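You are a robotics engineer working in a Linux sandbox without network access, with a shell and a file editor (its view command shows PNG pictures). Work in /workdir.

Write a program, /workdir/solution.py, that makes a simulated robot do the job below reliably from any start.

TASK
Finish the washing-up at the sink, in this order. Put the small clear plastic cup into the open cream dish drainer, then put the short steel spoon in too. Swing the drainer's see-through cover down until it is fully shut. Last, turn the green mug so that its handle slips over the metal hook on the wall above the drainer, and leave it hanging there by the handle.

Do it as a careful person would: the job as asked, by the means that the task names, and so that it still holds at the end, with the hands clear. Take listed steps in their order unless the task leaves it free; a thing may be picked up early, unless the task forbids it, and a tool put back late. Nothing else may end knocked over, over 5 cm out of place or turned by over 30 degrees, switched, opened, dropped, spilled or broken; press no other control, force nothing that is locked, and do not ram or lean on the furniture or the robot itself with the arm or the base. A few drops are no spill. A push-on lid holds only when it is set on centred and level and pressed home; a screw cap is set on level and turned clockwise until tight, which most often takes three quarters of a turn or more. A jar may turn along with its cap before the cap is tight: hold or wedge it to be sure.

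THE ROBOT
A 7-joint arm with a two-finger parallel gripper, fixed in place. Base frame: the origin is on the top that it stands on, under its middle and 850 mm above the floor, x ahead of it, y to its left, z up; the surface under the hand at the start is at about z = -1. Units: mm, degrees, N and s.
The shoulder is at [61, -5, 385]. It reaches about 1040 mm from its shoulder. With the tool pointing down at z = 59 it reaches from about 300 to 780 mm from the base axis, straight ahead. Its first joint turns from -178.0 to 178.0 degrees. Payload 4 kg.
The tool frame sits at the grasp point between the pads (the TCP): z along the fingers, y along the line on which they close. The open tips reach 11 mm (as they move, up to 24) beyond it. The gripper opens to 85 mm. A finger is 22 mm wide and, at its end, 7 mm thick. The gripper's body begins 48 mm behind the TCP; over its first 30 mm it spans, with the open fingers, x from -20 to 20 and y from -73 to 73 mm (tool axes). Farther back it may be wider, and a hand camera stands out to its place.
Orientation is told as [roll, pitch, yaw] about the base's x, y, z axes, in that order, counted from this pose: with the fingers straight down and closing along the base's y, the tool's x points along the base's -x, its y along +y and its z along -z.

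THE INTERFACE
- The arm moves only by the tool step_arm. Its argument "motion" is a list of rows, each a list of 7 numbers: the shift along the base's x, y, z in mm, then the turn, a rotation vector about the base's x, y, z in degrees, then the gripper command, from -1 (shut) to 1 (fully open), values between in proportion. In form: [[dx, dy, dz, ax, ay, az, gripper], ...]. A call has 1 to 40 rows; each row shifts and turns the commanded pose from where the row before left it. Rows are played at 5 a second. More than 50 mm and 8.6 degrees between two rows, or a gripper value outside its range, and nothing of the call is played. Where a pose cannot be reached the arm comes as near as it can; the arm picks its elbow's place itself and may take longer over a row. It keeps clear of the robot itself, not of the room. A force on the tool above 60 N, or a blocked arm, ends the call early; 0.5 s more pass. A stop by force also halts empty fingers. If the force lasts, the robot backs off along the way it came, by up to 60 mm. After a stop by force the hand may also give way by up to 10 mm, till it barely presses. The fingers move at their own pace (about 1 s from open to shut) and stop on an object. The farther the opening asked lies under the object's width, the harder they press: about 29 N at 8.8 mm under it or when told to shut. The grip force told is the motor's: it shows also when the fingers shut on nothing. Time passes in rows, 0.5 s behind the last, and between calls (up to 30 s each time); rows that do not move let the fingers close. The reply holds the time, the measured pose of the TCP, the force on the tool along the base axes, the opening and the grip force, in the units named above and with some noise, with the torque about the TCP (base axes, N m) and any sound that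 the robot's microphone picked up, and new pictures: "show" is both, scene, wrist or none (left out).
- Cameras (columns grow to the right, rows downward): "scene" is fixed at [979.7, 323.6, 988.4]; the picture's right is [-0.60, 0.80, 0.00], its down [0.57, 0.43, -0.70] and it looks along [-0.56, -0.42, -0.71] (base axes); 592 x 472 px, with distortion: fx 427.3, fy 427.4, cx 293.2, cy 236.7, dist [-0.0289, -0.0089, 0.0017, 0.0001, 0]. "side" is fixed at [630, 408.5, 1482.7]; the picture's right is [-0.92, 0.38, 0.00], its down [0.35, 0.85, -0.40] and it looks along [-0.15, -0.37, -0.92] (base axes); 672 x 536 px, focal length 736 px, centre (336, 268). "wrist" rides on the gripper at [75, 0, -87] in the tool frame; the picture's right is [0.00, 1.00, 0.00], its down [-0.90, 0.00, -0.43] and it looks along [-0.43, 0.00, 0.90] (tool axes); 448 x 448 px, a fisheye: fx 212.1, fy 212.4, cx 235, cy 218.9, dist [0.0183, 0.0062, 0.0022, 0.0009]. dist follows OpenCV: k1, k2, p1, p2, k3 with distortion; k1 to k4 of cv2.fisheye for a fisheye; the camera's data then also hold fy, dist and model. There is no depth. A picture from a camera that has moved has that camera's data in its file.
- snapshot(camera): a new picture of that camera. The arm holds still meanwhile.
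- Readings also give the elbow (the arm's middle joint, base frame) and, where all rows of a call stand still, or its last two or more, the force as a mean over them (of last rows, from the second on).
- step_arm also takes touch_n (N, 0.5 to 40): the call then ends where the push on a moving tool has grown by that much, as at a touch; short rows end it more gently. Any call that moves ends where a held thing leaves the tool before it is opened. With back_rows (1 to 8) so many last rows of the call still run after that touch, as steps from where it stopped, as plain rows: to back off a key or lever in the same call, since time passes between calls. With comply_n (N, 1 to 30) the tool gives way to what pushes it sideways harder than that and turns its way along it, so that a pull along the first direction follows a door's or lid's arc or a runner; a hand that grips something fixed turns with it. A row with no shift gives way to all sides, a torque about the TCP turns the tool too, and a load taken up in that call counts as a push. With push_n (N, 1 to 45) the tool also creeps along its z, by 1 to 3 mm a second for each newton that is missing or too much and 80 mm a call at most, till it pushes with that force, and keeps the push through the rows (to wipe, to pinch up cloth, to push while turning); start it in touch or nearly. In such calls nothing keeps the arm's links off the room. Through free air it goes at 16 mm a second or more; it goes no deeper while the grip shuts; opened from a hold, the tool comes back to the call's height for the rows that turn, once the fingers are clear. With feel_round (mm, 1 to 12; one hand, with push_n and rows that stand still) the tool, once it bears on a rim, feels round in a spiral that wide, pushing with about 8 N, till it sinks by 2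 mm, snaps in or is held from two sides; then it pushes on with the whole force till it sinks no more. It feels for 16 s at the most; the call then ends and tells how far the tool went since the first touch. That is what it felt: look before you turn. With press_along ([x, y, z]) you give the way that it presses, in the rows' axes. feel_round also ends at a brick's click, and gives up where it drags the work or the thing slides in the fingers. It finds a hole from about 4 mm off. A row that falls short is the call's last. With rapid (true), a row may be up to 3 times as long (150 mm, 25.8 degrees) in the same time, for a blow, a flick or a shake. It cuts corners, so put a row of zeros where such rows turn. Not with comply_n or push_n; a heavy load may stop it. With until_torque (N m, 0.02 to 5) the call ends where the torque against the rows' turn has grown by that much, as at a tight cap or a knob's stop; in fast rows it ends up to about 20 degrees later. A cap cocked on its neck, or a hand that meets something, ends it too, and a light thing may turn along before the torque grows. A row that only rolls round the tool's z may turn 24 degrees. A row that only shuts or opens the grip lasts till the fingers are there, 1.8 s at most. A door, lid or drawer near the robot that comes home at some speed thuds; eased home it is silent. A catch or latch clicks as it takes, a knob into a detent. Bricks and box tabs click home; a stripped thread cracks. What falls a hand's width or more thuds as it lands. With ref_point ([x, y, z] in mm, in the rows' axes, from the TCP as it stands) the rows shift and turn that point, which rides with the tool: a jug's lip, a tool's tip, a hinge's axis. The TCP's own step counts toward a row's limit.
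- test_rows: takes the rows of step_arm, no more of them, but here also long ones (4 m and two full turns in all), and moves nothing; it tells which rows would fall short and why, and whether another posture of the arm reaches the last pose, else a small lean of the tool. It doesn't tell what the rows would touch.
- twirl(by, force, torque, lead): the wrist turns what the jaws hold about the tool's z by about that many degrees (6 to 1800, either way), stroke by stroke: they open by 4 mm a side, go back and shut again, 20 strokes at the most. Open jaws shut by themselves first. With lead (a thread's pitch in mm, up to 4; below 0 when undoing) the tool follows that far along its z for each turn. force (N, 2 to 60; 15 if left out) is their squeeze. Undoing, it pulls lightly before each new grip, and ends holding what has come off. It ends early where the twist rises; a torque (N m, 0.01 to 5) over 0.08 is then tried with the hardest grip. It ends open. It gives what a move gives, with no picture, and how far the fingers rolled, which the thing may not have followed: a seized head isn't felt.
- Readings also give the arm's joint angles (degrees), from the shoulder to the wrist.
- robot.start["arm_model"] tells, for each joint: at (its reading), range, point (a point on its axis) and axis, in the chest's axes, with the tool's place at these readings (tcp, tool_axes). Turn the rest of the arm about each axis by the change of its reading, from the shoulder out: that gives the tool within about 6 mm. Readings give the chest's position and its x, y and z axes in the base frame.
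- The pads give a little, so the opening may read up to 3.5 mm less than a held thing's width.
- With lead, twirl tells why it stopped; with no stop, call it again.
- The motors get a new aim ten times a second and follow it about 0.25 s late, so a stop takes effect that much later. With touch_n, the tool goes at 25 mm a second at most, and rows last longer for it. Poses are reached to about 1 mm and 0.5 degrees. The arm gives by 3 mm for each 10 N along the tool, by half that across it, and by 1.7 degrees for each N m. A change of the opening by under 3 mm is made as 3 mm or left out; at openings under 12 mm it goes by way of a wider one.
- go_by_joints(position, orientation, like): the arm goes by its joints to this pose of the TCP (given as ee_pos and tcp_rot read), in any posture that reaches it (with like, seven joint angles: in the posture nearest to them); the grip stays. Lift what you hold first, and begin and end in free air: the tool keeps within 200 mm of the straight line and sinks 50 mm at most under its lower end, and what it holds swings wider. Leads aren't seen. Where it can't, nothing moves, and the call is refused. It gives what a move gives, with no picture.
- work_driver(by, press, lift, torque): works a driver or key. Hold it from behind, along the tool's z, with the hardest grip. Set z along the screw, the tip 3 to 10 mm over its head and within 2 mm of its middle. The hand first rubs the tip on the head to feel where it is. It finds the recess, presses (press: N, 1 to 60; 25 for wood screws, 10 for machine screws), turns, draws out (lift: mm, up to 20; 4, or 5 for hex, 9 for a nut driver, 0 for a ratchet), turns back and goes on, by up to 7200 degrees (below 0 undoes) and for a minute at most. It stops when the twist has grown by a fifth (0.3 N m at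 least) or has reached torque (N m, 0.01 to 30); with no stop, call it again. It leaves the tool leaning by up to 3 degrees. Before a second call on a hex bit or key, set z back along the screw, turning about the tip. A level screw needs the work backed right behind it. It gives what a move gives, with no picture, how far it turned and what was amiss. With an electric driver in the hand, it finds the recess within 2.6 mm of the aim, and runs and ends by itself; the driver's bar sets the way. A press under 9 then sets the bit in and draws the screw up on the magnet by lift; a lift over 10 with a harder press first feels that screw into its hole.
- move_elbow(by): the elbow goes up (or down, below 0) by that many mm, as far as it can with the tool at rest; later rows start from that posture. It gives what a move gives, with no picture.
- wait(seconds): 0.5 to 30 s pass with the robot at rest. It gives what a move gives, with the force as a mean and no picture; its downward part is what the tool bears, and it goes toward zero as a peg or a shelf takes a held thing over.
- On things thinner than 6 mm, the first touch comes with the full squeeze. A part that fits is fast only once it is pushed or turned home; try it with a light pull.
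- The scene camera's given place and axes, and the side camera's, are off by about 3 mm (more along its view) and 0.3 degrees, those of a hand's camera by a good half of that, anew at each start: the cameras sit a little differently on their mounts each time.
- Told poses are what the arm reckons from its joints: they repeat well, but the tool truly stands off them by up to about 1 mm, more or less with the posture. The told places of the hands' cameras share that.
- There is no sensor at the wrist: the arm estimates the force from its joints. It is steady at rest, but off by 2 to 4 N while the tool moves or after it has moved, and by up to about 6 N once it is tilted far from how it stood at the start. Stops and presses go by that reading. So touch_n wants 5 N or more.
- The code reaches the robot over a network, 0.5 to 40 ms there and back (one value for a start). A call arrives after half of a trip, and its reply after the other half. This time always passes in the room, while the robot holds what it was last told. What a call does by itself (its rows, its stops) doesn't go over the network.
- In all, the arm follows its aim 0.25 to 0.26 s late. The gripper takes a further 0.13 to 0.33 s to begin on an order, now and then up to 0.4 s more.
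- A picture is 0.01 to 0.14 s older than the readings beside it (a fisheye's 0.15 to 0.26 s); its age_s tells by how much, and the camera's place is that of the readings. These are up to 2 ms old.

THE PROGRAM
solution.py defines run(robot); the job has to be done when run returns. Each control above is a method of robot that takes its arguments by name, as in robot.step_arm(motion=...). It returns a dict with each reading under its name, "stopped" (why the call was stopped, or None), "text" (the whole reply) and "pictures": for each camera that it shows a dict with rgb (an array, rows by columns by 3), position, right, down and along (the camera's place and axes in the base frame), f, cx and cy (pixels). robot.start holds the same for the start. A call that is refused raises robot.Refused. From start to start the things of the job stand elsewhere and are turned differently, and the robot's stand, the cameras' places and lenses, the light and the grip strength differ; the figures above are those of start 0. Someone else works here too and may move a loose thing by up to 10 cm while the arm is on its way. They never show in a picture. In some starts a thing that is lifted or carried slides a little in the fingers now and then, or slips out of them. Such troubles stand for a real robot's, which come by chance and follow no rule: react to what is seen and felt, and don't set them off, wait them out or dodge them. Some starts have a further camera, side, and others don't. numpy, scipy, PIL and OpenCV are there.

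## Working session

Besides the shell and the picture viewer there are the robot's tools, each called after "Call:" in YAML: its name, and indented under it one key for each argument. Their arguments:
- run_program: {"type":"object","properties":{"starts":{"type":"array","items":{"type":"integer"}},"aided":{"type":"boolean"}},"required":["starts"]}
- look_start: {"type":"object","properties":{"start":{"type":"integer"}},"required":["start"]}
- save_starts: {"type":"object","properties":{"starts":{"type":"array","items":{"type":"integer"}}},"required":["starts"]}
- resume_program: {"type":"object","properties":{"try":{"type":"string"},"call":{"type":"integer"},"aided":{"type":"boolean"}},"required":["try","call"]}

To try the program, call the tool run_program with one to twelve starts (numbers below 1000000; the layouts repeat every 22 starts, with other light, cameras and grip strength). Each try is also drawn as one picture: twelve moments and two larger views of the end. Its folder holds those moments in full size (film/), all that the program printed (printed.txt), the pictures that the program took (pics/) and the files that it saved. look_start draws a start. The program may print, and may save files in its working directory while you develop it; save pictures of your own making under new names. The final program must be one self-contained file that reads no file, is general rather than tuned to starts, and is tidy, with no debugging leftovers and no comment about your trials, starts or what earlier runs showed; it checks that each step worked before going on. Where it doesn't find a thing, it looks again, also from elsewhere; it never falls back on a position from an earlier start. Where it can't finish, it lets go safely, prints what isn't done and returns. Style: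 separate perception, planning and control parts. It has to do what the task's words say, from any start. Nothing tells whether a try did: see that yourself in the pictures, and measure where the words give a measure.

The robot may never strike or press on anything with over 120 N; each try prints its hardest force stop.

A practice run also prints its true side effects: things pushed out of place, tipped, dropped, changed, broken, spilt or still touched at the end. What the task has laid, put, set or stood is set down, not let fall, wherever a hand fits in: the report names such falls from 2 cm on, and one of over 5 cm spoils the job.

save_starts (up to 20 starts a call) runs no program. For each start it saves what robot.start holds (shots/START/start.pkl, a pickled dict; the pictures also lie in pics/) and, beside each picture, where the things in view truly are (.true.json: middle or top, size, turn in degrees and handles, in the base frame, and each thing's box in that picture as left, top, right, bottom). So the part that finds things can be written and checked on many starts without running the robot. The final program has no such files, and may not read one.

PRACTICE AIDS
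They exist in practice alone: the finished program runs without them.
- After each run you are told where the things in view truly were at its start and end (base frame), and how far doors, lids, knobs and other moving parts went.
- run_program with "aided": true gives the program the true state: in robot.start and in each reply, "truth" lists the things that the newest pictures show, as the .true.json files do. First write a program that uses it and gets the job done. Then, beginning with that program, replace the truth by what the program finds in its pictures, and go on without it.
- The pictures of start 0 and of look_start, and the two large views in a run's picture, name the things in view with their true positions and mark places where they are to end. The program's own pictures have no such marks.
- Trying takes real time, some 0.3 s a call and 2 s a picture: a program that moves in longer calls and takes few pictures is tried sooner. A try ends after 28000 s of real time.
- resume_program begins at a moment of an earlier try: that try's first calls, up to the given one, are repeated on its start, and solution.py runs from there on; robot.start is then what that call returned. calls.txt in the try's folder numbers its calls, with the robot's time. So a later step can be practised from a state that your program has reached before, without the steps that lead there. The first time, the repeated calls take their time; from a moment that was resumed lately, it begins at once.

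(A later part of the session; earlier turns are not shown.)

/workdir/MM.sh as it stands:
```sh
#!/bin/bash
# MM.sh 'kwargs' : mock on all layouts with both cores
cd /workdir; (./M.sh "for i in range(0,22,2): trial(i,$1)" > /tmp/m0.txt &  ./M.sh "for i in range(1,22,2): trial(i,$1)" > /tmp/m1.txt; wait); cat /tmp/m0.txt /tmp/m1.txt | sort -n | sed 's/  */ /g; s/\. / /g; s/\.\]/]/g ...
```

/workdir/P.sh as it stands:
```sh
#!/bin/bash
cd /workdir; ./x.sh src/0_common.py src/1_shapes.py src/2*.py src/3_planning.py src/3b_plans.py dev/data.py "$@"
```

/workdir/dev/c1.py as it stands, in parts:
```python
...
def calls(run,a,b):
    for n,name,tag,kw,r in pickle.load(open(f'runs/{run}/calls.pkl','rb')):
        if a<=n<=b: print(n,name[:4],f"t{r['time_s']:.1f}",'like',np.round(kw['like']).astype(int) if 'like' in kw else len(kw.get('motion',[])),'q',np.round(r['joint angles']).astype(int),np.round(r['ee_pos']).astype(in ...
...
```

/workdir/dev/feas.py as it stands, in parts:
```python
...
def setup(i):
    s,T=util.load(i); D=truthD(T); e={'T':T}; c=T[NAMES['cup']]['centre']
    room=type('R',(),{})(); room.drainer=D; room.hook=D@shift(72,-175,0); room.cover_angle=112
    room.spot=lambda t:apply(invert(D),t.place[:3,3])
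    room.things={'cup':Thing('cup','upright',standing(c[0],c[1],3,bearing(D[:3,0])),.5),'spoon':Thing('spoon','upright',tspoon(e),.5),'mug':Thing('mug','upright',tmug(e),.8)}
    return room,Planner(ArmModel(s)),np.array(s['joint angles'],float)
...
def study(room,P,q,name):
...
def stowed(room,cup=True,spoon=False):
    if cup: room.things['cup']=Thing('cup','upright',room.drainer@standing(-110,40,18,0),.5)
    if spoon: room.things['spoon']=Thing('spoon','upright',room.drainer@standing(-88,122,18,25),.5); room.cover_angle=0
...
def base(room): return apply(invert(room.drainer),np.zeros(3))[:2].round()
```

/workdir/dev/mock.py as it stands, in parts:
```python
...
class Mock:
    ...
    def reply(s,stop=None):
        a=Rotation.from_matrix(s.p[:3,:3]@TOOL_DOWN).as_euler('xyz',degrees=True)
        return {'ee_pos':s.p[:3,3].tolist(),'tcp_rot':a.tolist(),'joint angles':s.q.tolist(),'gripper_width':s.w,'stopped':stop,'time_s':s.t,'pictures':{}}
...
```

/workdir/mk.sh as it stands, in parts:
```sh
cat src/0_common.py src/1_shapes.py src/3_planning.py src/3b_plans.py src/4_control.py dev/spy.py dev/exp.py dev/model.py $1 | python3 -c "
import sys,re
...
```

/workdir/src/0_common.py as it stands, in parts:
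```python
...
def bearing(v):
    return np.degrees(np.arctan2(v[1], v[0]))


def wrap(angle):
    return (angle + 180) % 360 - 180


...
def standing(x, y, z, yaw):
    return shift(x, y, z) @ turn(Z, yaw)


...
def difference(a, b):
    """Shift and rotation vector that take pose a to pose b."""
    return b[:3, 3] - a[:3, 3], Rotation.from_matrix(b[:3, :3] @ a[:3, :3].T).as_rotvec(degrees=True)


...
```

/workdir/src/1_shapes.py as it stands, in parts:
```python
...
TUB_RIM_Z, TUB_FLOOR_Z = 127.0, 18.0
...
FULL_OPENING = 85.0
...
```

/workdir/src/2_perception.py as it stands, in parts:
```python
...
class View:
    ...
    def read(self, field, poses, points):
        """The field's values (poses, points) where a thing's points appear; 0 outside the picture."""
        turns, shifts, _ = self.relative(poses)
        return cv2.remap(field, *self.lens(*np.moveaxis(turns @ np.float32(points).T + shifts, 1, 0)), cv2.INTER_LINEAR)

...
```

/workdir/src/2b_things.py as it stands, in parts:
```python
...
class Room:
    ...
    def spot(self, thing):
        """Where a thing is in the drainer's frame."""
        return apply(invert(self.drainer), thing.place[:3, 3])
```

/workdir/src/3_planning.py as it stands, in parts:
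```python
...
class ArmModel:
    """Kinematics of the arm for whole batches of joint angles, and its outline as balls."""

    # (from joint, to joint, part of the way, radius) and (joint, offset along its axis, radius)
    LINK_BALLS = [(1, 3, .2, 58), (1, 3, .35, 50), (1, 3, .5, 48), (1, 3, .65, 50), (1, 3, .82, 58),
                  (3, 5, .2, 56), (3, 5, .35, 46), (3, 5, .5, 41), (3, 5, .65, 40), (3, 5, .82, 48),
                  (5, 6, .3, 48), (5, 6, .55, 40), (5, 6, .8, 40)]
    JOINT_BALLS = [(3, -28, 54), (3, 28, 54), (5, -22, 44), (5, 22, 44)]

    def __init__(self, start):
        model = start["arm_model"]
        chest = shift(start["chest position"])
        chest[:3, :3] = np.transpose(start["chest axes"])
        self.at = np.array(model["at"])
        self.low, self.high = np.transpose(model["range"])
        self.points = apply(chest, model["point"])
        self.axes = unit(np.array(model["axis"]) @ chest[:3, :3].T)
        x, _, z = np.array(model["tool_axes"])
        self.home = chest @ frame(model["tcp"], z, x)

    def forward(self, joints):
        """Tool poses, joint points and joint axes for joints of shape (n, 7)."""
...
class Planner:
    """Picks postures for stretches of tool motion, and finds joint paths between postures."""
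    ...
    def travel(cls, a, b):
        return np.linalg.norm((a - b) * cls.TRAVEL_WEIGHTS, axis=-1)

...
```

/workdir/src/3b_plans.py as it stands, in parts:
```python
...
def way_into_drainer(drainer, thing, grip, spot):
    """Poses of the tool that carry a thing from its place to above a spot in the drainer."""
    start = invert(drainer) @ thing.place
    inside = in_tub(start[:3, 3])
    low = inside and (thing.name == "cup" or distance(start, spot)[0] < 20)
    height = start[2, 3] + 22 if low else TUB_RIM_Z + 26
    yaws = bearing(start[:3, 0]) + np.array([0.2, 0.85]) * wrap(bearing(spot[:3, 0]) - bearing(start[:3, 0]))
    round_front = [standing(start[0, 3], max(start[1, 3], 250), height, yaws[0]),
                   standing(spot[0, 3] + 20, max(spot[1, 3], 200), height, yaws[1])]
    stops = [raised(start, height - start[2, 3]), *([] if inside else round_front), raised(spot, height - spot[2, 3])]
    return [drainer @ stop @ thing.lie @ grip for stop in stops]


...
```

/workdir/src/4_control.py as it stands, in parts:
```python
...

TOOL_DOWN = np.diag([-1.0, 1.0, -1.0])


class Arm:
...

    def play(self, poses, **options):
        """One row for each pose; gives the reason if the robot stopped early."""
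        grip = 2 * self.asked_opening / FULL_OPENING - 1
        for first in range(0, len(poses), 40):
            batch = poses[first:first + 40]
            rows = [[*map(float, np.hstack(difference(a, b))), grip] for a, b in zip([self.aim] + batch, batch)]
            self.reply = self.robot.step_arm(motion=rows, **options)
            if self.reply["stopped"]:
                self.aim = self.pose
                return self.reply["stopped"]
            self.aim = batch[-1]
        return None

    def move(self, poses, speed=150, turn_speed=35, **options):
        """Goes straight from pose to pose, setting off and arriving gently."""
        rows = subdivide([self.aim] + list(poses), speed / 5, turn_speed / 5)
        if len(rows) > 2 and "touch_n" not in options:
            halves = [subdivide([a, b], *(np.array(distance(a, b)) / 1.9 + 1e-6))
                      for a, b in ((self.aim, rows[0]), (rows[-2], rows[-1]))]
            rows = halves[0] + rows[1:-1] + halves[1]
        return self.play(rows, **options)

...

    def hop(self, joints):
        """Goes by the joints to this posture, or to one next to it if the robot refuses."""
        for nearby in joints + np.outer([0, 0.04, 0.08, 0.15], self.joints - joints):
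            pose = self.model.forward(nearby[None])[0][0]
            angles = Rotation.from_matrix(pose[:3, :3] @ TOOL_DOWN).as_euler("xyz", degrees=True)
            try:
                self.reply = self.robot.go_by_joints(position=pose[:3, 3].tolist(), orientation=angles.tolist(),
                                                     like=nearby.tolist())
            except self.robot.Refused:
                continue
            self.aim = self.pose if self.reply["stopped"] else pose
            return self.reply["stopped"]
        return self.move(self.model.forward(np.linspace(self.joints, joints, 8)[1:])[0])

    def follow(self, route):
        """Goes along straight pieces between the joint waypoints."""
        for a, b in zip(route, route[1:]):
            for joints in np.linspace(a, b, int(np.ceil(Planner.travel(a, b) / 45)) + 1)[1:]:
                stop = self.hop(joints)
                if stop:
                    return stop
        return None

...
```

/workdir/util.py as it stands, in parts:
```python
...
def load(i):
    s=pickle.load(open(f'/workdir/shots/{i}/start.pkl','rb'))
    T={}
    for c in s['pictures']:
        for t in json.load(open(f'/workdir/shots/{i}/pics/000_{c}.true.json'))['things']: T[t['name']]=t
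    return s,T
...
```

```bash
cd /workdir && cat dev/data.py dev/c3.py dev/c4.py dev/feas.py M.sh x.sh; ls dev runs
```

```text
import pickle,glob,time,util
np.set_printoptions(precision=1,suppress=True,linewidth=220)
NAMES={'cup':'clear plastic cup','spoon':'short steel spoon','mug':'enamel mug','cover':'drainer cover'}
def logs(pattern,cam=None,tags=None):
    for f in sorted(glob.glob(f'/workdir/runs/{pattern}/log.pkl')):
        L=pickle.load(open(f,'rb')); run=f.split('/')[-2]; st=int(run.split('start')[1]); T={}
        for k,l in enumerate(L):
            for t in l.get('truth') or []: T[t['name']]=t
            if (cam is None or l['cam']==cam) and (tags is None or l['tag'] in tags):
                e=dict(l); e['T']=dict(T); e['live']={t['name'] for t in l.get('truth') or []}; e['id']=f'{run}:{k}:{l["tag"]}'; e['start']=st
                p=shift(l['ee']); p[:3,:3]=Rotation.from_euler('xyz',l['rot'],degrees=True).as_matrix()@np.diag([-1.,1,-1]); e['tool']=p
                yield e
def truthD(T):
    c=T['drainer cover']; return standing(c['pivot'][0],c['pivot'][1],0,bearing(c['axis']))
def crop(pic,P,half,size=400,stretch=True):
    uv=util.project(pic,np.asarray(P,float)); s=size/(2*half)
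    M=np.array([[s,0,size/2-s*uv[0]],[0,s,size/2-s*uv[1]]]); im=cv2.warpAffine(np.ascontiguousarray(pic['rgb'][...,::-1]),M,(size,size),flags=cv2.INTER_CUBIC)
    if stretch:
        lo,hi=np.percentile(im,[3,97]); im=np.clip((im.astype(float)-lo)/(hi-lo+1)*235+10,0,255).astype(np.uint8)
    return im,M
def dots(im,M,pic,P,col=(0,0,255),r=1):
    for uv in util.project(pic,np.reshape(P,(-1,3))):
        q=M@np.r_[uv,1]
        if np.all(np.abs(q)<5000): cv2.circle(im,(int(round(q[0])),int(round(q[1]))),r,col,-1)
def label(im,text,y=14): cv2.putText(im,text,(3,y),0,0.45,(0,255,255),1); return im
def sheet(ims,cols,name='a'):
    ims=list(ims)
    while len(ims)%cols: ims.append(np.zeros_like(ims[0]))
    cv2.imwrite(f'/workdir/view/{name}.png',np.vstack([np.hstack(ims[i:i+cols]) for i in range(0,len(ims),cols)]))
def mkview(e):
    hb=hand_balls(e['w']); hb[:,:3]=apply(e['tool'],hb[:,:3]); return View(e['pic'],hb)
def startviews(i):
    s,T=util.load(i); m=ArmModel(s); c,r=m.balls(np.array([s['joint angles']],float),hand_balls(85)); B=np.column_stack([c[0],r])
    return {k:View(p,B) for k,p in s['pictures'].items()},T,s
def perr(D,p):
    d=invert(D)@p; return np.r_[d[:3,3],bearing(d[:3,0])]
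def tspoon(e):
    t=e['T'][NAMES['spoon']]; c=t['centre']; return standing(c[0],c[1],c[2]-4,t['yaw']+90)
def tmug(e):
    t=e['T'][NAMES['mug']]; c=np.array(t['centre'],float); return standing(*(c-15.5*heading(t['yaw'])-39*Z),t['yaw'])
import sys
def centre(t): return apply(t.pose,dict(cup=(0,0,40.5),spoon=(0,0,4),mug=(15.5,0,39))[t.name])
def survey(name,pattern,rests):
    rows=[]
    for e in logs(pattern,'wrist'):
        if 'locate.look_from' not in e['tag'] or NAMES[name] not in e['T'] or 'hang' in e['tag'] and name!='mug': continue
        v=mkview(e); D=truthD(e['T']); c=np.array(e['T'][NAMES[name]]['centre'],float)
        fs=[fit_thing([v],t) for r in rests for t in candidates(v,D,name,r)]
        tr=[f.score-rib_handicap(f.place) for f in fs if np.linalg.norm(centre(f)-c)<9]
        fa=[(f.score-rib_handicap(f.place),f) for f in fs if np.linalg.norm(centre(f)-c)>40]
        near=np.linalg.norm((c-v.eye)[:2]); b=max(fa,key=lambda x:x[0]) if fa else (0,None)
        rows.append((e['id'].split(':put')[0],near,max(tr,default=0),b[0],b[1] and (b[1].rest,apply(invert(D),b[1].place[:3,3]).round().tolist())))
    print(name,rests,len(rows))
    print(' true(near)',' '.join('%.2f'%x for x in sorted(r[2] for r in rows if r[1]<130)))
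    print(' low true:',[(r[0],round(r[2],2)) for r in rows if r[1]<130 and r[2]<KINDS[name].sure])
    for r in sorted(rows,key=lambda r:-r[3])[:6]: print('  false %.2f true %.2f'%(r[3],r[2]),r[0],r[4])
def centre(t): return apply(t.pose,dict(cup=(0,0,40.5),spoon=(0,0,4),mug=(15.5,0,39))[t.name])
def draw(e,f,text):
    v=mkview(e); im,M=crop(e['pic'],centre(f),60,260); eyes=np.float32([apply(invert(f.pose),v.eye)]); P,T,W=KINDS[f.name].outline(eyes)
    P=P[0] if P.ndim==3 else P; W=W[0] if W.ndim==2 else W
    dots(im,M,e['pic'],apply(f.pose,P[W>0.1])); return label(im,text)
def best(eid,name,rests,true):
    run,k=eid.split(':'); e=list(logs(run))[int(k)]; v=mkview(e); D=truthD(e['T']); c=np.array(e['T'][NAMES[name]]['centre'],float)
    fs=[fit_thing([v],t) for r in rests for t in candidates(v,D,name,r)]
    fs=[f for f in fs if (np.linalg.norm(centre(f)-c)<25)==true]
    if not fs: fs=[Thing(name,'upright',standing(c[0],c[1],18,0),0)]
    f=max(fs,key=lambda f:f.score-rib_handicap(f.place)); return draw(e,f,f'{eid[7:]} {"T" if true else "F"} {f.rest[:3]} {f.score:.2f}')
import sys
def setup(i):
    s,T=util.load(i); D=truthD(T); e={'T':T}; c=T[NAMES['cup']]['centre']
    room=type('R',(),{})(); room.drainer=D; room.hook=D@shift(72,-175,0); room.cover_angle=112
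    room.spot=lambda t:apply(invert(D),t.place[:3,3])
    room.things={'cup':Thing('cup','upright',standing(c[0],c[1],3,bearing(D[:3,0])),.5),'spoon':Thing('spoon','upright',tspoon(e),.5),'mug':Thing('mug','upright',tmug(e),.8)}
    return room,Planner(ArmModel(s)),np.array(s['joint angles'],float)
def handclear(plan,space,hand,n=None):
    poses=np.array(plan.poses[:n]); poses=np.concatenate([poses,(poses[1:]+poses[:-1])/2])
    c=hand[:,:3]@poses[:,:3,:3].transpose(0,2,1)+poses[:,None,:3,3]; return space.gaps(c,hand[:,3]).min()
def study(room,P,q,name):
    t0=time.time(); t=room.things[name]; H=HANDLING[name,t.rest]; plans=H.plans(room,t); space=obstacles(room,[name]); hand=hand_balls(H.opening)
    if not plans: return 'no plans'
    seq=(lambda p:hanging_plans(room.hook,p.grip)) if name=='mug' else (lambda p:lowering_plans(room.drainer,t,p))
    try:
        p=P.choose_with_sequel(plans,q,space,hand,seq,.6); return f'ok  {"direct" if len(p.poses)>3 else "joints"} score {p.score:.0f} pen {p.penalty:.0f} goal {p.goal[:2,3] if p.goal is not None else 0} {bearing(p.goal[:3,0]) if p.goal is not None else 0:.0f} {time.time()-t0:.0f}s'
    except Impasse:
        dt=time.time()-t0
        g2=np.array([handclear(p,space,hand,2) for p in plans]); g=np.array([handclear(p,space,hand) for p in plans]); sq=np.array([bool(P.hopeful(seq(p),space,hand)) for p in plans])
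        return f"BAD plans {len(plans)} pickclear {(g2>0).sum()} (best {g2.max():.0f}) allclear {(g>0).sum()} seqclear {sq.sum()} both {(sq&(g>0)).sum()} {dt:.0f}s"
def stowed(room,cup=True,spoon=False):
    if cup: room.things['cup']=Thing('cup','upright',room.drainer@standing(-110,40,18,0),.5)
    if spoon: room.things['spoon']=Thing('spoon','upright',room.drainer@standing(-88,122,18,25),.5); room.cover_angle=0
def put(room,name,rest,u,v,yaw,z=3): room.things[name]=Thing(name,rest,room.drainer@standing(u,v,z,yaw),.5)
def base(room): return apply(invert(room.drainer),np.zeros(3))[:2].round()
#!/bin/bash
cd /workdir; OMP_NUM_THREADS=1 OPENBLAS_NUM_THREADS=1 ./x.sh src/*.py dev/data.py dev/mock.py <(echo; echo "$1")
#!/bin/bash
# concatenate the given files and run them
cd /workdir; f=$(mktemp /workdir/.run_XXXX.py); cat "$@" > $f; python3 $f; rm -f $f
dev:
base.py
c1.py
c2.py
c3.py
c4.py
common_test.py
data.py
debug.py
e1.py
e2.py
e3.py
e4.py
e5.py
e6.py
e7.py
e8.py
e9.py
exp.py
f1.py
f2.py
f3.py
f4.py
f5.py
feas.py
flow1.py
inject.py
kin.py
m1.py
mock.py
model.py
models.py
p1.py
p10.py
p11.py
p12.py
p13.py
p14.py
p15.py
p16.py
p17.py
p18.py
p19.py
p2.py
p20.py
p21.py
p22.py
p23.py
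p24.py
p25.py
p26.py
p27.py
p28.py
p29.py
p3.py
p30.py
p31.py
p32.py
p33.py
p34.py
p4.py
p5.py
p6.py
p7.py
p8.py
p9.py
perc_v0.py
spy.py
t1.py
t2.py
t3.py
t4.py
t5.py
t6.py
t7.py
t8.py
t9.py

runs:
003_start0
004_start0
005_start1
006_start2
007_start2
008_start2
009_start2
010_start2
011_start2
012_start0
012_start1
013_start0
013_start2
013_start3
013_start4
013_start5
013_start6
014_start2
015_start0
016_start0
017_start0
017_start10
017_start11
017_start12
017_start13
017_start14
017_start15
017_start16
017_start17
017_start7
017_start8
017_start9
018_start30
018_start31
018_start32
018_start33
018_start34
018_start35
018_start36
018_start37
```

```bash
cd /workdir && grep -h REFUSED runs/01[5678]_*/debug.txt runs/01[5678]_*/printed.txt 2>/dev/null | cut -c1-200 | head -30; grep -c REFUSED runs/01[678]_*/debug.txt; ls runs/018_start34; cat dev/mock.py; cat dev/c1.py
```

```text
# 30 go_by_joints REFUSED it found no way there; nothing moved
# 31 go_by_joints REFUSED it found no way there; nothing moved
# 32 go_by_joints REFUSED it found no way there; nothing moved
# 33 go_by_joints REFUSED it found no way there; nothing moved
# 76 go_by_joints REFUSED it found no way there; nothing moved
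# 77 go_by_joints REFUSED it found no way there; nothing moved
# 78 go_by_joints REFUSED it found no way there; nothing moved
# 28 go_by_joints REFUSED it found no way there; nothing moved
# 29 go_by_joints REFUSED it found no way there; nothing moved
# 30 go_by_joints REFUSED it found no way there; nothing moved
# 31 go_by_joints REFUSED it found no way there; nothing moved
# 96 go_by_joints REFUSED it found no way there; nothing moved
# 97 go_by_joints REFUSED it found no way there; nothing moved
# 98 go_by_joints REFUSED it found no way there; nothing moved
# 99 go_by_joints REFUSED it found no way there; nothing moved
runs/018_start30/debug.txt:0
runs/018_start31/debug.txt:0
runs/018_start32/debug.txt:0
runs/018_start33/debug.txt:0
runs/018_start34/debug.txt:7
runs/018_start35/debug.txt:0
runs/018_start36/debug.txt:0
runs/018_start37/debug.txt:8
calls.pkl
calls.txt
debug.txt
film.png
log.pkl
printed.txt
solution.py
"""kinematic stand-in for the robot, with perception replaced by the truth; for logic and planning only"""
import sys,time,collections
class Mock:
    class Refused(Exception): pass
    def __init__(s,i,seed=0,move=0.0,slip=0.0,most=2):
        s.slips=0; s.most=most
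        s.start,T=util.load(i); s.m=ArmModel(s.start); s.q=np.array(s.start['joint angles'],float); s.p=s.m.forward(s.q[None])[0][0]; s.w=85.; s.t=0
        s.rng=np.random.default_rng(seed+1000*i); s.D=truthD(T); s.W=s.D@shift(72,-175,0); e={'T':T}; c=T[NAMES['cup']]['centre']
        s.things={'cup':Thing('cup','upright',standing(c[0],c[1],3,bearing(s.D[:3,0])),.5),'spoon':Thing('spoon','upright',tspoon(e),.5),'mug':Thing('mug','upright',tmug(e),.8)}
        s.cover=112; s.held=None; s.hung=False; s.slip=slip; s.notes=[]; s.mingap=(99,'')
        for n in s.things:
            if s.rng.random()<move: s.shove(n,100)
    def shove(s,n,r,rest=None):
        t=s.things[n]
        for _ in range(200):
            p=apply(invert(s.D),t.place[:3,3])+s.rng.uniform(.3,1)*r*heading(s.rng.uniform(0,360)); m=40 if n!='spoon' else 25
            if rest=='lying': m=48
            if in_tub(t.place[:3,3]@np.zeros((3,3))+apply(invert(s.D),t.place[:3,3])) and rest:
                if not(-165+m<p[0]<-m and -110+m<p[1]<185-m): continue
                p[2]=18
            else:
                if (abs(p[0])<190+m and p[1]<212+m) or p[0]>305 and p[1]<320 or p[1]>385 or p[1]<-30: continue
                p[2]=3
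            pl=s.D@standing(*p,s.rng.uniform(0,360) if (rest and (n!='cup' or rest=='lying')) else bearing((invert(s.D)@t.place)[:3,0]))
            if all(distance(pl,o.place)[0]>(100 if 'spoon' not in (k,n) else 85) for k,o in s.things.items() if k!=n):
                s.things[n]=replace(t,place=pl,rest=rest or t.rest); s.notes.append(f'{n} {rest or "moved"} {p.round()}'); return
    def reply(s,stop=None):
        a=Rotation.from_matrix(s.p[:3,:3]@TOOL_DOWN).as_euler('xyz',degrees=True)
        return {'ee_pos':s.p[:3,3].tolist(),'tcp_rot':a.tolist(),'joint angles':s.q.tolist(),'gripper_width':s.w,'stopped':stop,'time_s':s.t,'pictures':{}}
    def carry(s):
        if s.held in s.things:
            t=s.things[s.held]; s.things[s.held]=replace(t,place=s.p@invert(s.g))
            if s.rng.random()<s.slip and s.things[s.held].place[2,3]>25 and s.slips<s.most:
                s.slips+=1
                n=s.held; s.held=None; s.w=0; p=s.things[n].place; s.things[n]=replace(t,place=standing(p[0,3],p[1,3],3,0))
                if n=='mug' and p[2,3]>200: s.things[n]=replace(t,place=s.D@standing(s.rng.uniform(-100,260),290,3,0))
                s.shove(n,80,'upright' if n=='spoon' else s.rng.choice(['lying','lying','upright'] if n=='cup' else ['lying left','lying right','upright'])); return 'held thing left'
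    def step_arm(s,motion,touch_n=None):
        assert 1<=len(motion)<=40
        for r in motion:
            assert np.linalg.norm(r[:3])<=50 and np.linalg.norm(r[3:6])<=8.6,r
            n=s.p.copy(); n[:3,3]+=r[:3]; n[:3,:3]=Rotation.from_rotvec(r[3:6],degrees=True).as_matrix()@n[:3,:3]; s.t+=.2
            if touch_n and s.held in s.things:
                pl=n@invert(s.g); d=apply(invert(s.D),pl[:3,3])
                if r[2]<0 and pl[2,3]<(17 if in_tub(d) else 2): return s.reply('touch')
                if pl[2,3]>400 and np.dot(r[:3],s.W[:3,1])>1.5 and touch_n==5: return s.reply('touch')
            if touch_n and n[2,3]<24 and r[2]<0 and s.w<30: return s.reply('touch')
            q,miss=s.m.solve(s.q[None],n,10)
            if miss[0]>3: return s.reply('fell short')
            s.q=q[0]; s.p=n; w=(r[6]+1)*42.5
            if w==0 and not s.held and s.w>0:
                near=[k for k,t in s.things.items() if np.linalg.norm(apply(t.pose,(0,0,10 if k=='spoon' else 55))-n[:3,3])<50]
                if np.linalg.norm(apply(s.D@cover_pose(s.cover),TAB)-n[:3,3])<30: s.held='cover'; s.w=5
                elif near: s.held=near[0]; s.g=invert(s.things[s.held].place)@n; s.w=7
                else: s.w=0
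            elif w>0:
                if s.held=='cover': s.cover=0
                if s.held=='mug' and n[2,3]>400: s.hung=True
                s.held=None; s.w=w
            if s.carry(): return s.reply('held thing left')
        s.t+=.5; return s.reply()
    def go_by_joints(s,position,orientation,like):
        s.t+=1+Planner.travel(s.q,np.array(like))/40; s.q=np.array(like); s.p=s.m.forward(s.q[None])[0][0]; return s.reply(s.carry())
    def wait(s,seconds): s.t+=seconds; return s.reply()
    def snapshot(s,camera): return {'pictures':{camera:None}}
class View:
    def __init__(s,pic,balls): s.eye=(M.p@CAMERA_IN_TOOL)[:3,3]
def _over(s,views):
    s.drainer=M.D; s.hook=M.W; s.cover_angle=M.cover if M.cover>20 else None
    for n in ('cup','mug'): s.things.setdefault(n,M.things[n])
Room.take_overview=_over; Room.watch_drainer=lambda s,v:s.drainer
def find_thing(views,D,name,rests,l=1):
    t=M.things[name]; return t if t.rest in rests and np.linalg.norm((t.place[:3,3]-views[0].eye)[:2])<200 else None
def track_thing(v,t,reach): u=M.things[t.name]; return u if distance(u.place,t.place)[0]<reach+5 else None
find_mug_grip=lambda v,tool,g:g@turn(Z,3); mug_hangs=lambda v,h:M.hung
find_open_cover=lambda v,D:(M.cover,.6); find_low_cover=lambda v,D:(M.cover,.4); refine_hook=lambda v,h:(M.W,.5); find_hook=lambda v,D:(M.W,.5)
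def trial(i,**k):
    global M
    M=Mock(i,**k); t=time.time(); import io
    buf=io.StringIO()
    with contextlib.redirect_stdout(buf): run(M)
    out=buf.getvalue().strip().split('\n')
    print(i,'OK ' if out[-1].startswith('Done') and not any('may not' in o for o in out) else 'BAD',f'sim {M.t:.0f}s cpu {time.time()-t:.0f}s',M.notes,[o.replace('Mishap: ','')[:60] for o in out if not o.startswith(('Done','Stopped')) and 'slipped' not in o],flush=True)

import traceback
def _imp(s,m):
    st=[f.name for f in traceback.extract_stack()[:-1] if f.name not in ('<module>','trial','run','<lambda>','persist','stow','<genexpr>')]
    Exception.__init__(s,'.'.join(st[-4:]))
Impasse.__init__=_imp
import sys
def calls(run,a,b):
    for n,name,tag,kw,r in pickle.load(open(f'runs/{run}/calls.pkl','rb')):
        if a<=n<=b: print(n,name[:4],f"t{r['time_s']:.1f}",'like',np.round(kw['like']).astype(int) if 'like' in kw else len(kw.get('motion',[])),'q',np.round(r['joint angles']).astype(int),np.round(r['ee_pos']).astype(int),'F',r['wrist_force'],r['stopped'] and r['stopped'][:40])
calls('018_start37',22,36); print(); calls('018_start37',93,106)
```

```bash
cd /workdir && cat > dev/h1.py <<'E'
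import pickle,glob
np.set_printoptions(precision=0,suppress=True,linewidth=220)
rows=[]
for f in sorted(glob.glob('runs/01[78]_*/calls.pkl')):
    C=pickle.load(open(f,'rb')); prev=None
    for n,name,tag,kw,r in C:
        if name=='go_by_joints':
            like=np.array(kw['like']); q=np.array(r['joint angles']); rows.append((f.split('/')[1],n,Planner.travel(like,q),like,q,prev,r['stopped'],r['time_s']-pt))
        prev=np.array(r['joint angles']); pt=r['time_s']
print(len(rows)); d=np.array([r[2] for r in rows]); print(np.percentile(d,[50,90,95,99,100]))
for r in sorted(rows,key=lambda r:-r[2])[:14]: print(r[0],r[1],round(r[2]),r[5],r[3],r[4],r[6],round(r[7],1))
Q=np.array([r[4] for r in rows]); print(np.percentile(Q,[0,1,5,50,95,99,100],axis=0))
E
./P.sh dev/h1.py
```

```text
Traceback (most recent call last):
  File "/workdir/.run_SZuH.py", line 1211, in <module>
    like=np.array(kw['like']); q=np.array(r['joint angles']); rows.append((f.split('/')[1],n,Planner.travel(like,q),like,q,prev,r['stopped'],r['time_s']-pt))
                                                                                                                                                         ^^
NameError: name 'pt' is not defined
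```

```bash
cd /workdir && sed -i 's/prev=None$/prev=None; pt=0/' dev/h1.py && ./P.sh dev/h1.py; ./P.sh dev/c1.py | cut -c1-200; python3 -c "
import util
s,T=util.load(0); print(s['arm_model'])"
```

```text
805
[ 1.  4.  6.  9. 13.]
018_start36 140 13 [ -77.   27. -131.  117. -117.  -50.  -74.] [ -88.   -3. -150.  124.  -89.  -76. -127.] [ -77.   -4. -138.  124.  -89.  -75. -126.] None 3.5
017_start15 183 12 [  63.   24.    3.   75. -130.  -64.   29.] [  89.    0.   33.   91. -131.  -55.  -29.] [  79.    1.   23.   91. -132.  -55.  -29.] None 3.8
018_start34 29 11 [-48.  12. -92. 126.   5.  44. 134.] [ -79.    2. -122.  132.  -14.   39.  127.] [ -70.    3. -114.  131.  -13.   39.  126.] None 1.8
017_start16 66 11 [ 20.  -5.  11.  77. -37.  99.  48.] [ 21.  -1.  28.  82. -35.  93.  42.] [ 12.  -1.  19.  82. -35.  94.  42.] None 1.6
017_start17 70 9 [ 70.  12.  22. 117. -21.   9. -88.] [ 69.  -5.  39. 128. -62. -36. -52.] [ 61.  -5.  31. 128. -62. -35. -53.] None 3.0
017_start13 99 9 [ -73.   29. -128.  114. -120.  -54.  -69.] [ -77.   -3. -138.  124.  -88.  -75. -126.] [ -70.   -4. -130.  124.  -89.  -74. -126.] None 3.7
017_start15 199 9 [ 90. -18.  50. 127. -92. -49. -78.] [ 100.   -3.   54.  129.  -76.  -67. -128.] [  93.   -2.   47.  129.  -76.  -66. -128.] None 3.2
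018_start37 107 9 [ 37.  20. -54. 119.  56.  95. -18.] [ 42.  -1. -16.  98.   4.  84.   4.] [ 35.  -0. -23.  98.   4.  84.   4.] None 4.7
017_start11 105 9 [  74.   17.   22.   70. -142.  -58.  -90.] [  98.    6.   49.   85. -142.  -50.  -52.] [  91.    5.   41.   84. -142.  -51.  -53.] None 2.6
017_start11 65 8 [ 15.   4.  -6.  71. -31.  84.  20.] [ 13.  -1.   7.  82. -34.  86.  31.] [  6.  -1.   1.  82. -34.  86.  32.] None 1.3
018_start37 26 8 [-18.  10. -44.  93.  45. -28. -97.] [-51.   1. -52.  76.  58. -56. -89.] [-45.   0. -45.  76.  58. -56. -89.] None 2.3
017_start15 198 8 [  93.  -39.   53.  126. -106.  -40.  -29.] [ 97. -21.  53. 127. -91. -53. -79.] [ 90. -18.  50. 127. -92. -49. -78.] None 3.3
017_start13 65 8 [ 78.  14.  12. 113. -26.   4. -95.] [ 79.  -5.  25. 128. -81. -54. -45.] [ 73.  -5.  19. 128. -81. -53. -45.] None 3.7
018_start34 70 8 [ -99.  -43. -137.  100.  -30.   54. -115.] [-100.  -44. -161.   92.    5.   56. -160.] [ -95.  -46. -153.   92.   -1.   56. -154.] None 4.4
[[-108.  -77. -153.   18. -165. -100. -168.]
 [-102.  -54. -133.   24. -159.  -91. -158.]
 [ -65.  -13. -107.   36. -153.  -85. -134.]
 [  48.   36.  -10.   91.  -20.   44.  -13.]
 [  86.   70.   70.  127.   58.   93.  123.]
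 [ 114.   74.  106.  132.  125.  101.  143.]
 [ 125.   82.  134.  142.  154.  110.  154.]]
23 step t63.7 like 1 q [  25   29  -23  121   24   39 -156] [321 212 184] F [-0.2, -0.5, -1.9] None
24 go_b t67.8 like [  17   20  -35  110   32    1 -105] q [  16   20  -35  109   32    1 -105] [462 467 416] F [-2.3, -2.0, -0.1] None
25 go_b t70.0 like [-17  10 -43  93  45 -28 -97] q [-18  10 -44  93  45 -28 -97] [618 328 805] F [-5.7, -0.8, 1.0] None
26 go_b t72.3 like [-51   1 -52  76  58 -56 -89] q [-45   0 -45  76  58 -56 -89] [ 494  223 1052] F [-6.6, -0.5, 2.3] None
27 go_b t74.5 like [-85  -9 -61  59  72 -84 -81] q [-81  -8 -59  59  74 -82 -81] [ 393  277 1035] F [-5.4, -2.6, 0.6] None
32 step t78.1 like 15 q [-92 -10 -87  60 101 -93 -77] [368 379 842] F [-2.4, -1.1, 1.4] None
33 go_b t81.3 like [ -99  -42  -81   74  102 -101  -79] q [ -99  -41  -81   74  102 -100  -79] [432 432 533] F [-1.0, -0.9, 0.5] None
34 go_b t83.2 like [-101  -64  -88   88  119  -97  -81] q [-101  -65  -88   88  119  -97  -80] [407 309 262] F [-0.4, -1.1, -0.3] None
35 go_b t84.7 like [-108  -77  -89  100  119  -94  -78] q [-108  -77  -89  100  120  -93  -78] [390 187 165] F [0.7, 1.0, -1.9] None
36 wait t85.7 like 0 q [-108  -77  -89  100  120  -93  -78] [391 187 166] F [0.9, 0.9, -2.0] None

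94 step t195.3 like 1 q [-101  -38 -124  118  154  -43   -9] [358 189 201] F [-0.8, 0.9, -2.2] None
95 go_b t197.8 like [-105  -23 -132  125  129  -19   13] q [-106  -22 -133  125  130  -18   11] [415 274 262] F [-0.7, 0.0, -0.2] None
100 step t202.7 like 9 q [-81 -53 -70 131  88 -57  41] [456 231 348] F [-2.9, 2.4, -1.2] None
101 go_b t210.1 like [ -72   -1 -118  129   92   28   21] q [ -71   -2 -118  130   98   28   13] [464 241 442] F [-3.5, 1.7, -14.2] None
102 go_b t212.3 like [-36   6 -97 125  80  51   8] q [-34   6 -96 127  84  50   3] [444 223 455] F [-2.7, 1.7, -11.8] None
103 go_b t214.6 like [  0  14 -76 122  68  74  -6] q [  1  13 -75 122  68  72  -5] [400 202 420] F [-3.4, 2.2, -0.8] None
104 go_b t216.9 like [ 36  21 -55 119  57  96 -19] q [ 37  20 -54 119  56  95 -18] [330 179 410] F [-1.3, 1.2, -0.3] None
105 wait t217.9 like 0 q [ 37  20 -54 119  56  95 -18] [331 179 409] F [-1.4, 1.1, -0.6] None
{'at': [10.91, -0.24, -11.34, 91.47, -0.03, 88.78, 157.78], 'range': [[-175.0, 175.0], [-126.0, 126.0], [-175.0, 175.0], [2.0, 145.0], [-175.0, 175.0], [-117.0, 117.0], [-175.0, 175.0]], 'point': [[60.0, 0.0, -128.3], [61.0, -5.3, 0.0], [61.4, -11.7, 210.4], [58.1, -6.0, 420.8], [248.5, 78.8, 416.3], [346.5, 119.1, 414.0], [346.4, 119.2, 246.6]], 'axis': [[0.0, 0.0, 1.0], [-0.1892, 0.9819, 0.0], [0.0042, 0.0008, -1.0], [-0.3786, 0.9256, -0.0008], [-0.9253, -0.3785, 0.0215], [-0.3786, 0.9256, -0.0003], [0.0, 0.0003, 1.0]], 'slides': [False, False, False, False, False, False, False], 'tcp': [346.4, 119.2, 104.5], 'tool_axes': [[-1.0, -0.0005, 0.0], [-0.0005, 1.0, -0.0003], [0.0, -0.0003, -1.0]]}
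```

```bash
cd /workdir && cp -r src /tmp/src_bak && python3 - <<'E'
import re
def sub(f,a,b):
    s=open(f).read(); assert s.count(a)==1,(f,a,s.count(a)); open(f,'w').write(s.replace(a,b))
sub('src/3_planning.py','''    JOINT_BALLS = [(3, -28, 54), (3, 28, 54), (5, -22, 44), (5, 22, 44)]
''','''    JOINT_BALLS = [(3, -28, 54), (3, 28, 54), (5, -22, 44), (5, 22, 44)]
    BACKWARD_LEAN = 22.0                        # the upper arm stays out of the room behind the shoulder
''')
sub('src/3_planning.py','''        self.low, self.high = np.transpose(model["range"])
''','''        self.low, self.high = np.transpose(model["range"]).astype(float)
        self.low[1] = -self.BACKWARD_LEAN
''')
s=open('src/4_control.py').read()
a=s.index('    def play('); b=s.index('    def move(')
s=s[:a]+'''    def drive(self, control, goal, **arguments):
        """Calls one of the robot's controls that should take the tool to goal; gives the reason if it did not."""
        try:
            self.reply = control(**arguments)
        except self.robot.Refused:
            return REFUSED
        self.aim = self.pose if self.reply["stopped"] else goal
        return self.reply["stopped"]

    def play(self, poses, **options):
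        """One row for each pose; gives the reason if the robot stopped early."""
        grip = 2 * self.asked_opening / FULL_OPENING - 1
        for first in range(0, len(poses), 40):
            batch = poses[first:first + 40]
            rows = [[*map(float, np.hstack(difference(a, b))), grip] for a, b in zip([self.aim] + batch, batch)]
            stop = self.drive(self.robot.step_arm, batch[-1], motion=rows, **options)
            if stop:
                return stop
        return None

'''+s[b:]
a=s.index('    def hop('); b=s.index('    def follow(')
s=s[:a]+'''    def hop(self, joints):
        """Goes by the joints to this posture, or to one a little short of it if the robot refuses."""
        for nearby in joints + np.outer([0, 0.04, 0.08, 0.15], self.joints - joints):
            pose = self.model.forward(nearby[None])[0][0]
            angles = Rotation.from_matrix(pose[:3, :3] @ TOOL_DOWN).as_euler("xyz", degrees=True)
            stop = self.drive(self.robot.go_by_joints, pose, position=pose[:3, 3].tolist(),
                              orientation=angles.tolist(), like=nearby.tolist())
            if stop != REFUSED:
                return stop or ("took another posture" if Planner.travel(nearby, self.joints) > 25 else None)
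        return REFUSED

'''+s[b:]
s=s.replace('''TOOL_DOWN = np.diag([-1.0, 1.0, -1.0])
''','''TOOL_DOWN = np.diag([-1.0, 1.0, -1.0])
REFUSED = "refused a move"
''')
open('src/4_control.py','w').write(s)
sub('src/3b_plans.py','''    height = start[2, 3] + 22 if low else TUB_RIM_Z + 26
    yaws = bearing(start[:3, 0]) + np.array([0.2, 0.85]) * wrap(bearing(spot[:3, 0]) - bearing(start[:3, 0]))
    round_front = [standing(start[0, 3], max(start[1, 3], 250), height, yaws[0]),
                   standing(spot[0, 3] + 20, max(spot[1, 3], 200), height, yaws[1])]
''','''    height = start[2, 3] + 55 if low else TUB_RIM_Z + 26
    yaws = bearing(start[:3, 0]) + np.array([0.1, 0.35, 0.6]) * wrap(bearing(spot[:3, 0]) - bearing(start[:3, 0]))
    x, y, crossing = start[0, 3], max(start[1, 3], 265), np.clip(start[0, 3], -110, 110)
    round_front = [standing(*stop, height, yaw) for *stop, yaw in zip((x, crossing, crossing / 2), (y, 265, 165), yaws)]
''')
E
python3 - <<'E'
import util,numpy as np
print([round(util.load(i)[0]['joint angles'][1]) for i in range(22)])
E
time ./MM.sh 'seed=4,move=0.5'; cut -c1-60 /tmp/m.txt | head -30
```

```text
[0, 26, 28, 24, 18, -1, -1, 27, 20, 32, 28, 22, 28, 6, -1, -44, 28, 18, 28, 18, 28, 28]
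clean: 22
0 OK sim 142s cpu 20s [] []
1 OK sim 141s cpu 18s ['cup moved [293 202 3]', 'spoon moved
2 OK sim 148s cpu 15s ['spoon moved [ 24 290 3]', 'mug moved
3 OK sim 143s cpu 16s ['mug moved [280 108 3]'] []
4 OK sim 138s cpu 10s [] []
5 OK sim 147s cpu 14s ['cup moved [268 350 3]', 'mug moved [
6 OK sim 146s cpu 15s ['cup moved [208 318 3]', 'spoon moved
7 OK sim 149s cpu 18s ['spoon moved [ 64 267 3]', 'mug moved
8 OK sim 142s cpu 13s ['cup moved [172 268 3]'] []
9 OK sim 142s cpu 15s ['spoon moved [ 94 276 3]', 'mug moved
10 OK sim 150s cpu 11s ['spoon moved [ 52 359 3]', 'mug move
11 OK sim 150s cpu 14s ['spoon moved [ 75 344 3]'] []
12 OK sim 146s cpu 16s ['cup moved [290 166 3]', 'spoon move
13 OK sim 139s cpu 15s [] []
14 OK sim 139s cpu 15s ['cup moved [202 371 3]'] []
15 OK sim 148s cpu 14s ['cup moved [228 352 3]', 'spoon move
16 OK sim 146s cpu 17s ['cup moved [298 204 3]', 'spoon move
17 OK sim 141s cpu 9s ['spoon moved [ 3 319 3]'] []
18 OK sim 148s cpu 11s ['spoon moved [ 34 319 3]'] []
19 OK sim 141s cpu 12s [] []
20 OK sim 146s cpu 15s ['mug moved [263 -4 3]'] []
21 OK sim 145s cpu 23s ['cup moved [284 259 3]'] []
real	2m49.367s
user	5m20.443s
sys	0m1.606s
```

```bash
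cd /workdir && cat > dev/f6.py <<'E'
for i in range(int(sys.argv[1]) if len(sys.argv)>1 else 0,22):
    room,P,q=setup(i); a=study(room,P,q,'cup'); stowed(room); b=study(room,P,q,'spoon')
    print(i,base(room),a[4:],'|',b[4:],flush=True)
E
time ./P.sh dev/feas.py dev/f6.py
```

```text
0 [-478.  168.] direct score 525 pen 13 goal [-108.   36.] -30 6s | direct score 495 pen 30 goal [-88. 122.] 25 3s
1 [-428.  218.] direct score 526 pen 64 goal [-108.   36.] -45 8s | direct score 484 pen 30 goal [-88. 122.] 25 3s
2 [-428.  268.] direct score 499 pen 0 goal [-108.   36.] 0 2s | direct score 480 pen 30 goal [-88. 122.] 25 3s
3 [-478.  218.] direct score 519 pen 12 goal [-108.   36.] 15 3s | direct score 474 pen 0 goal [-88. 122.] 25 3s
4 [-428.  218.] direct score 486 pen 10 goal [-108.   36.] 0 3s | direct score 482 pen 30 goal [-88. 122.] 25 3s
5 [-428.  168.] direct score 491 pen 12 goal [-108.   36.] -15 3s | direct score 482 pen 30 goal [-88. 122.] 25 3s
6 [-478.  168.] direct score 495 pen 14 goal [-108.   36.] -45 4s | direct score 478 pen 14 goal [-88. 140.] -35 2s
7 [-478.  269.] direct score 524 pen 12 goal [-108.   36.] -15 2s | direct score 473 pen 14 goal [-88. 140.] -35 2s
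8 [-428.  218.] direct score 485 pen 12 goal [-108.   36.] -15 2s | direct score 452 pen 0 goal [-88. 122.] 25 3s
9 [-428.  218.] direct score 483 pen 13 goal [-108.   36.] -30 3s | direct score 454 pen 14 goal [-88. 140.] -35 3s
10 [-428.  218.] direct score 485 pen 13 goal [-108.   36.] -30 2s | direct score 478 pen 30 goal [-88. 122.] 25 1s
11 [-478.  168.] direct score 496 pen 18 goal [-108.   36.] -75 1s | direct score 471 pen 14 goal [-88. 140.] -35 1s
12 [-428.  268.] direct score 487 pen 16 goal [-108.   36.] -60 2s | direct score 486 pen 30 goal [-88. 122.] 25 3s
13 [-428.  168.] direct score 492 pen 12 goal [-108.   36.] -15 2s | direct score 479 pen 30 goal [-88. 122.] 25 3s
14 [-428.  168.] direct score 491 pen 10 goal [-108.   36.] 0 3s | direct score 482 pen 30 goal [-88. 122.] 25 2s
15 [-428.  268.] direct score 518 pen 12 goal [-108.   36.] 15 2s | direct score 476 pen 0 goal [-88. 122.] 25 2s
16 [-428.  218.] direct score 491 pen 10 goal [-108.   36.] 0 4s | direct score 454 pen 0 goal [-88. 122.] 25 3s
17 [-428.  268.] direct score 512 pen 10 goal [-108.   36.] 0 3s | direct score 479 pen 0 goal [-88. 122.] 25 3s
18 [-428.  218.] direct score 484 pen 12 goal [-108.   36.] -15 3s | direct score 487 pen 30 goal [-88. 122.] 25 3s
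19 [-428.  268.] direct score 508 pen 0 goal [-108.   36.] 0 3s | direct score 478 pen 0 goal [-88. 122.] 25 2s
20 [-428.  218.] direct score 488 pen 14 goal [-108.   36.] -45 3s | direct score 479 pen 30 goal [-88. 122.] 25 2s
21 [-478.  218.] direct score 527 pen 66 goal [-108.   36.] -60 7s | direct score 492 pen 30 goal [-88. 122.] 25 3s
real	2m6.550s
user	2m5.294s
sys	0m0.931s
```

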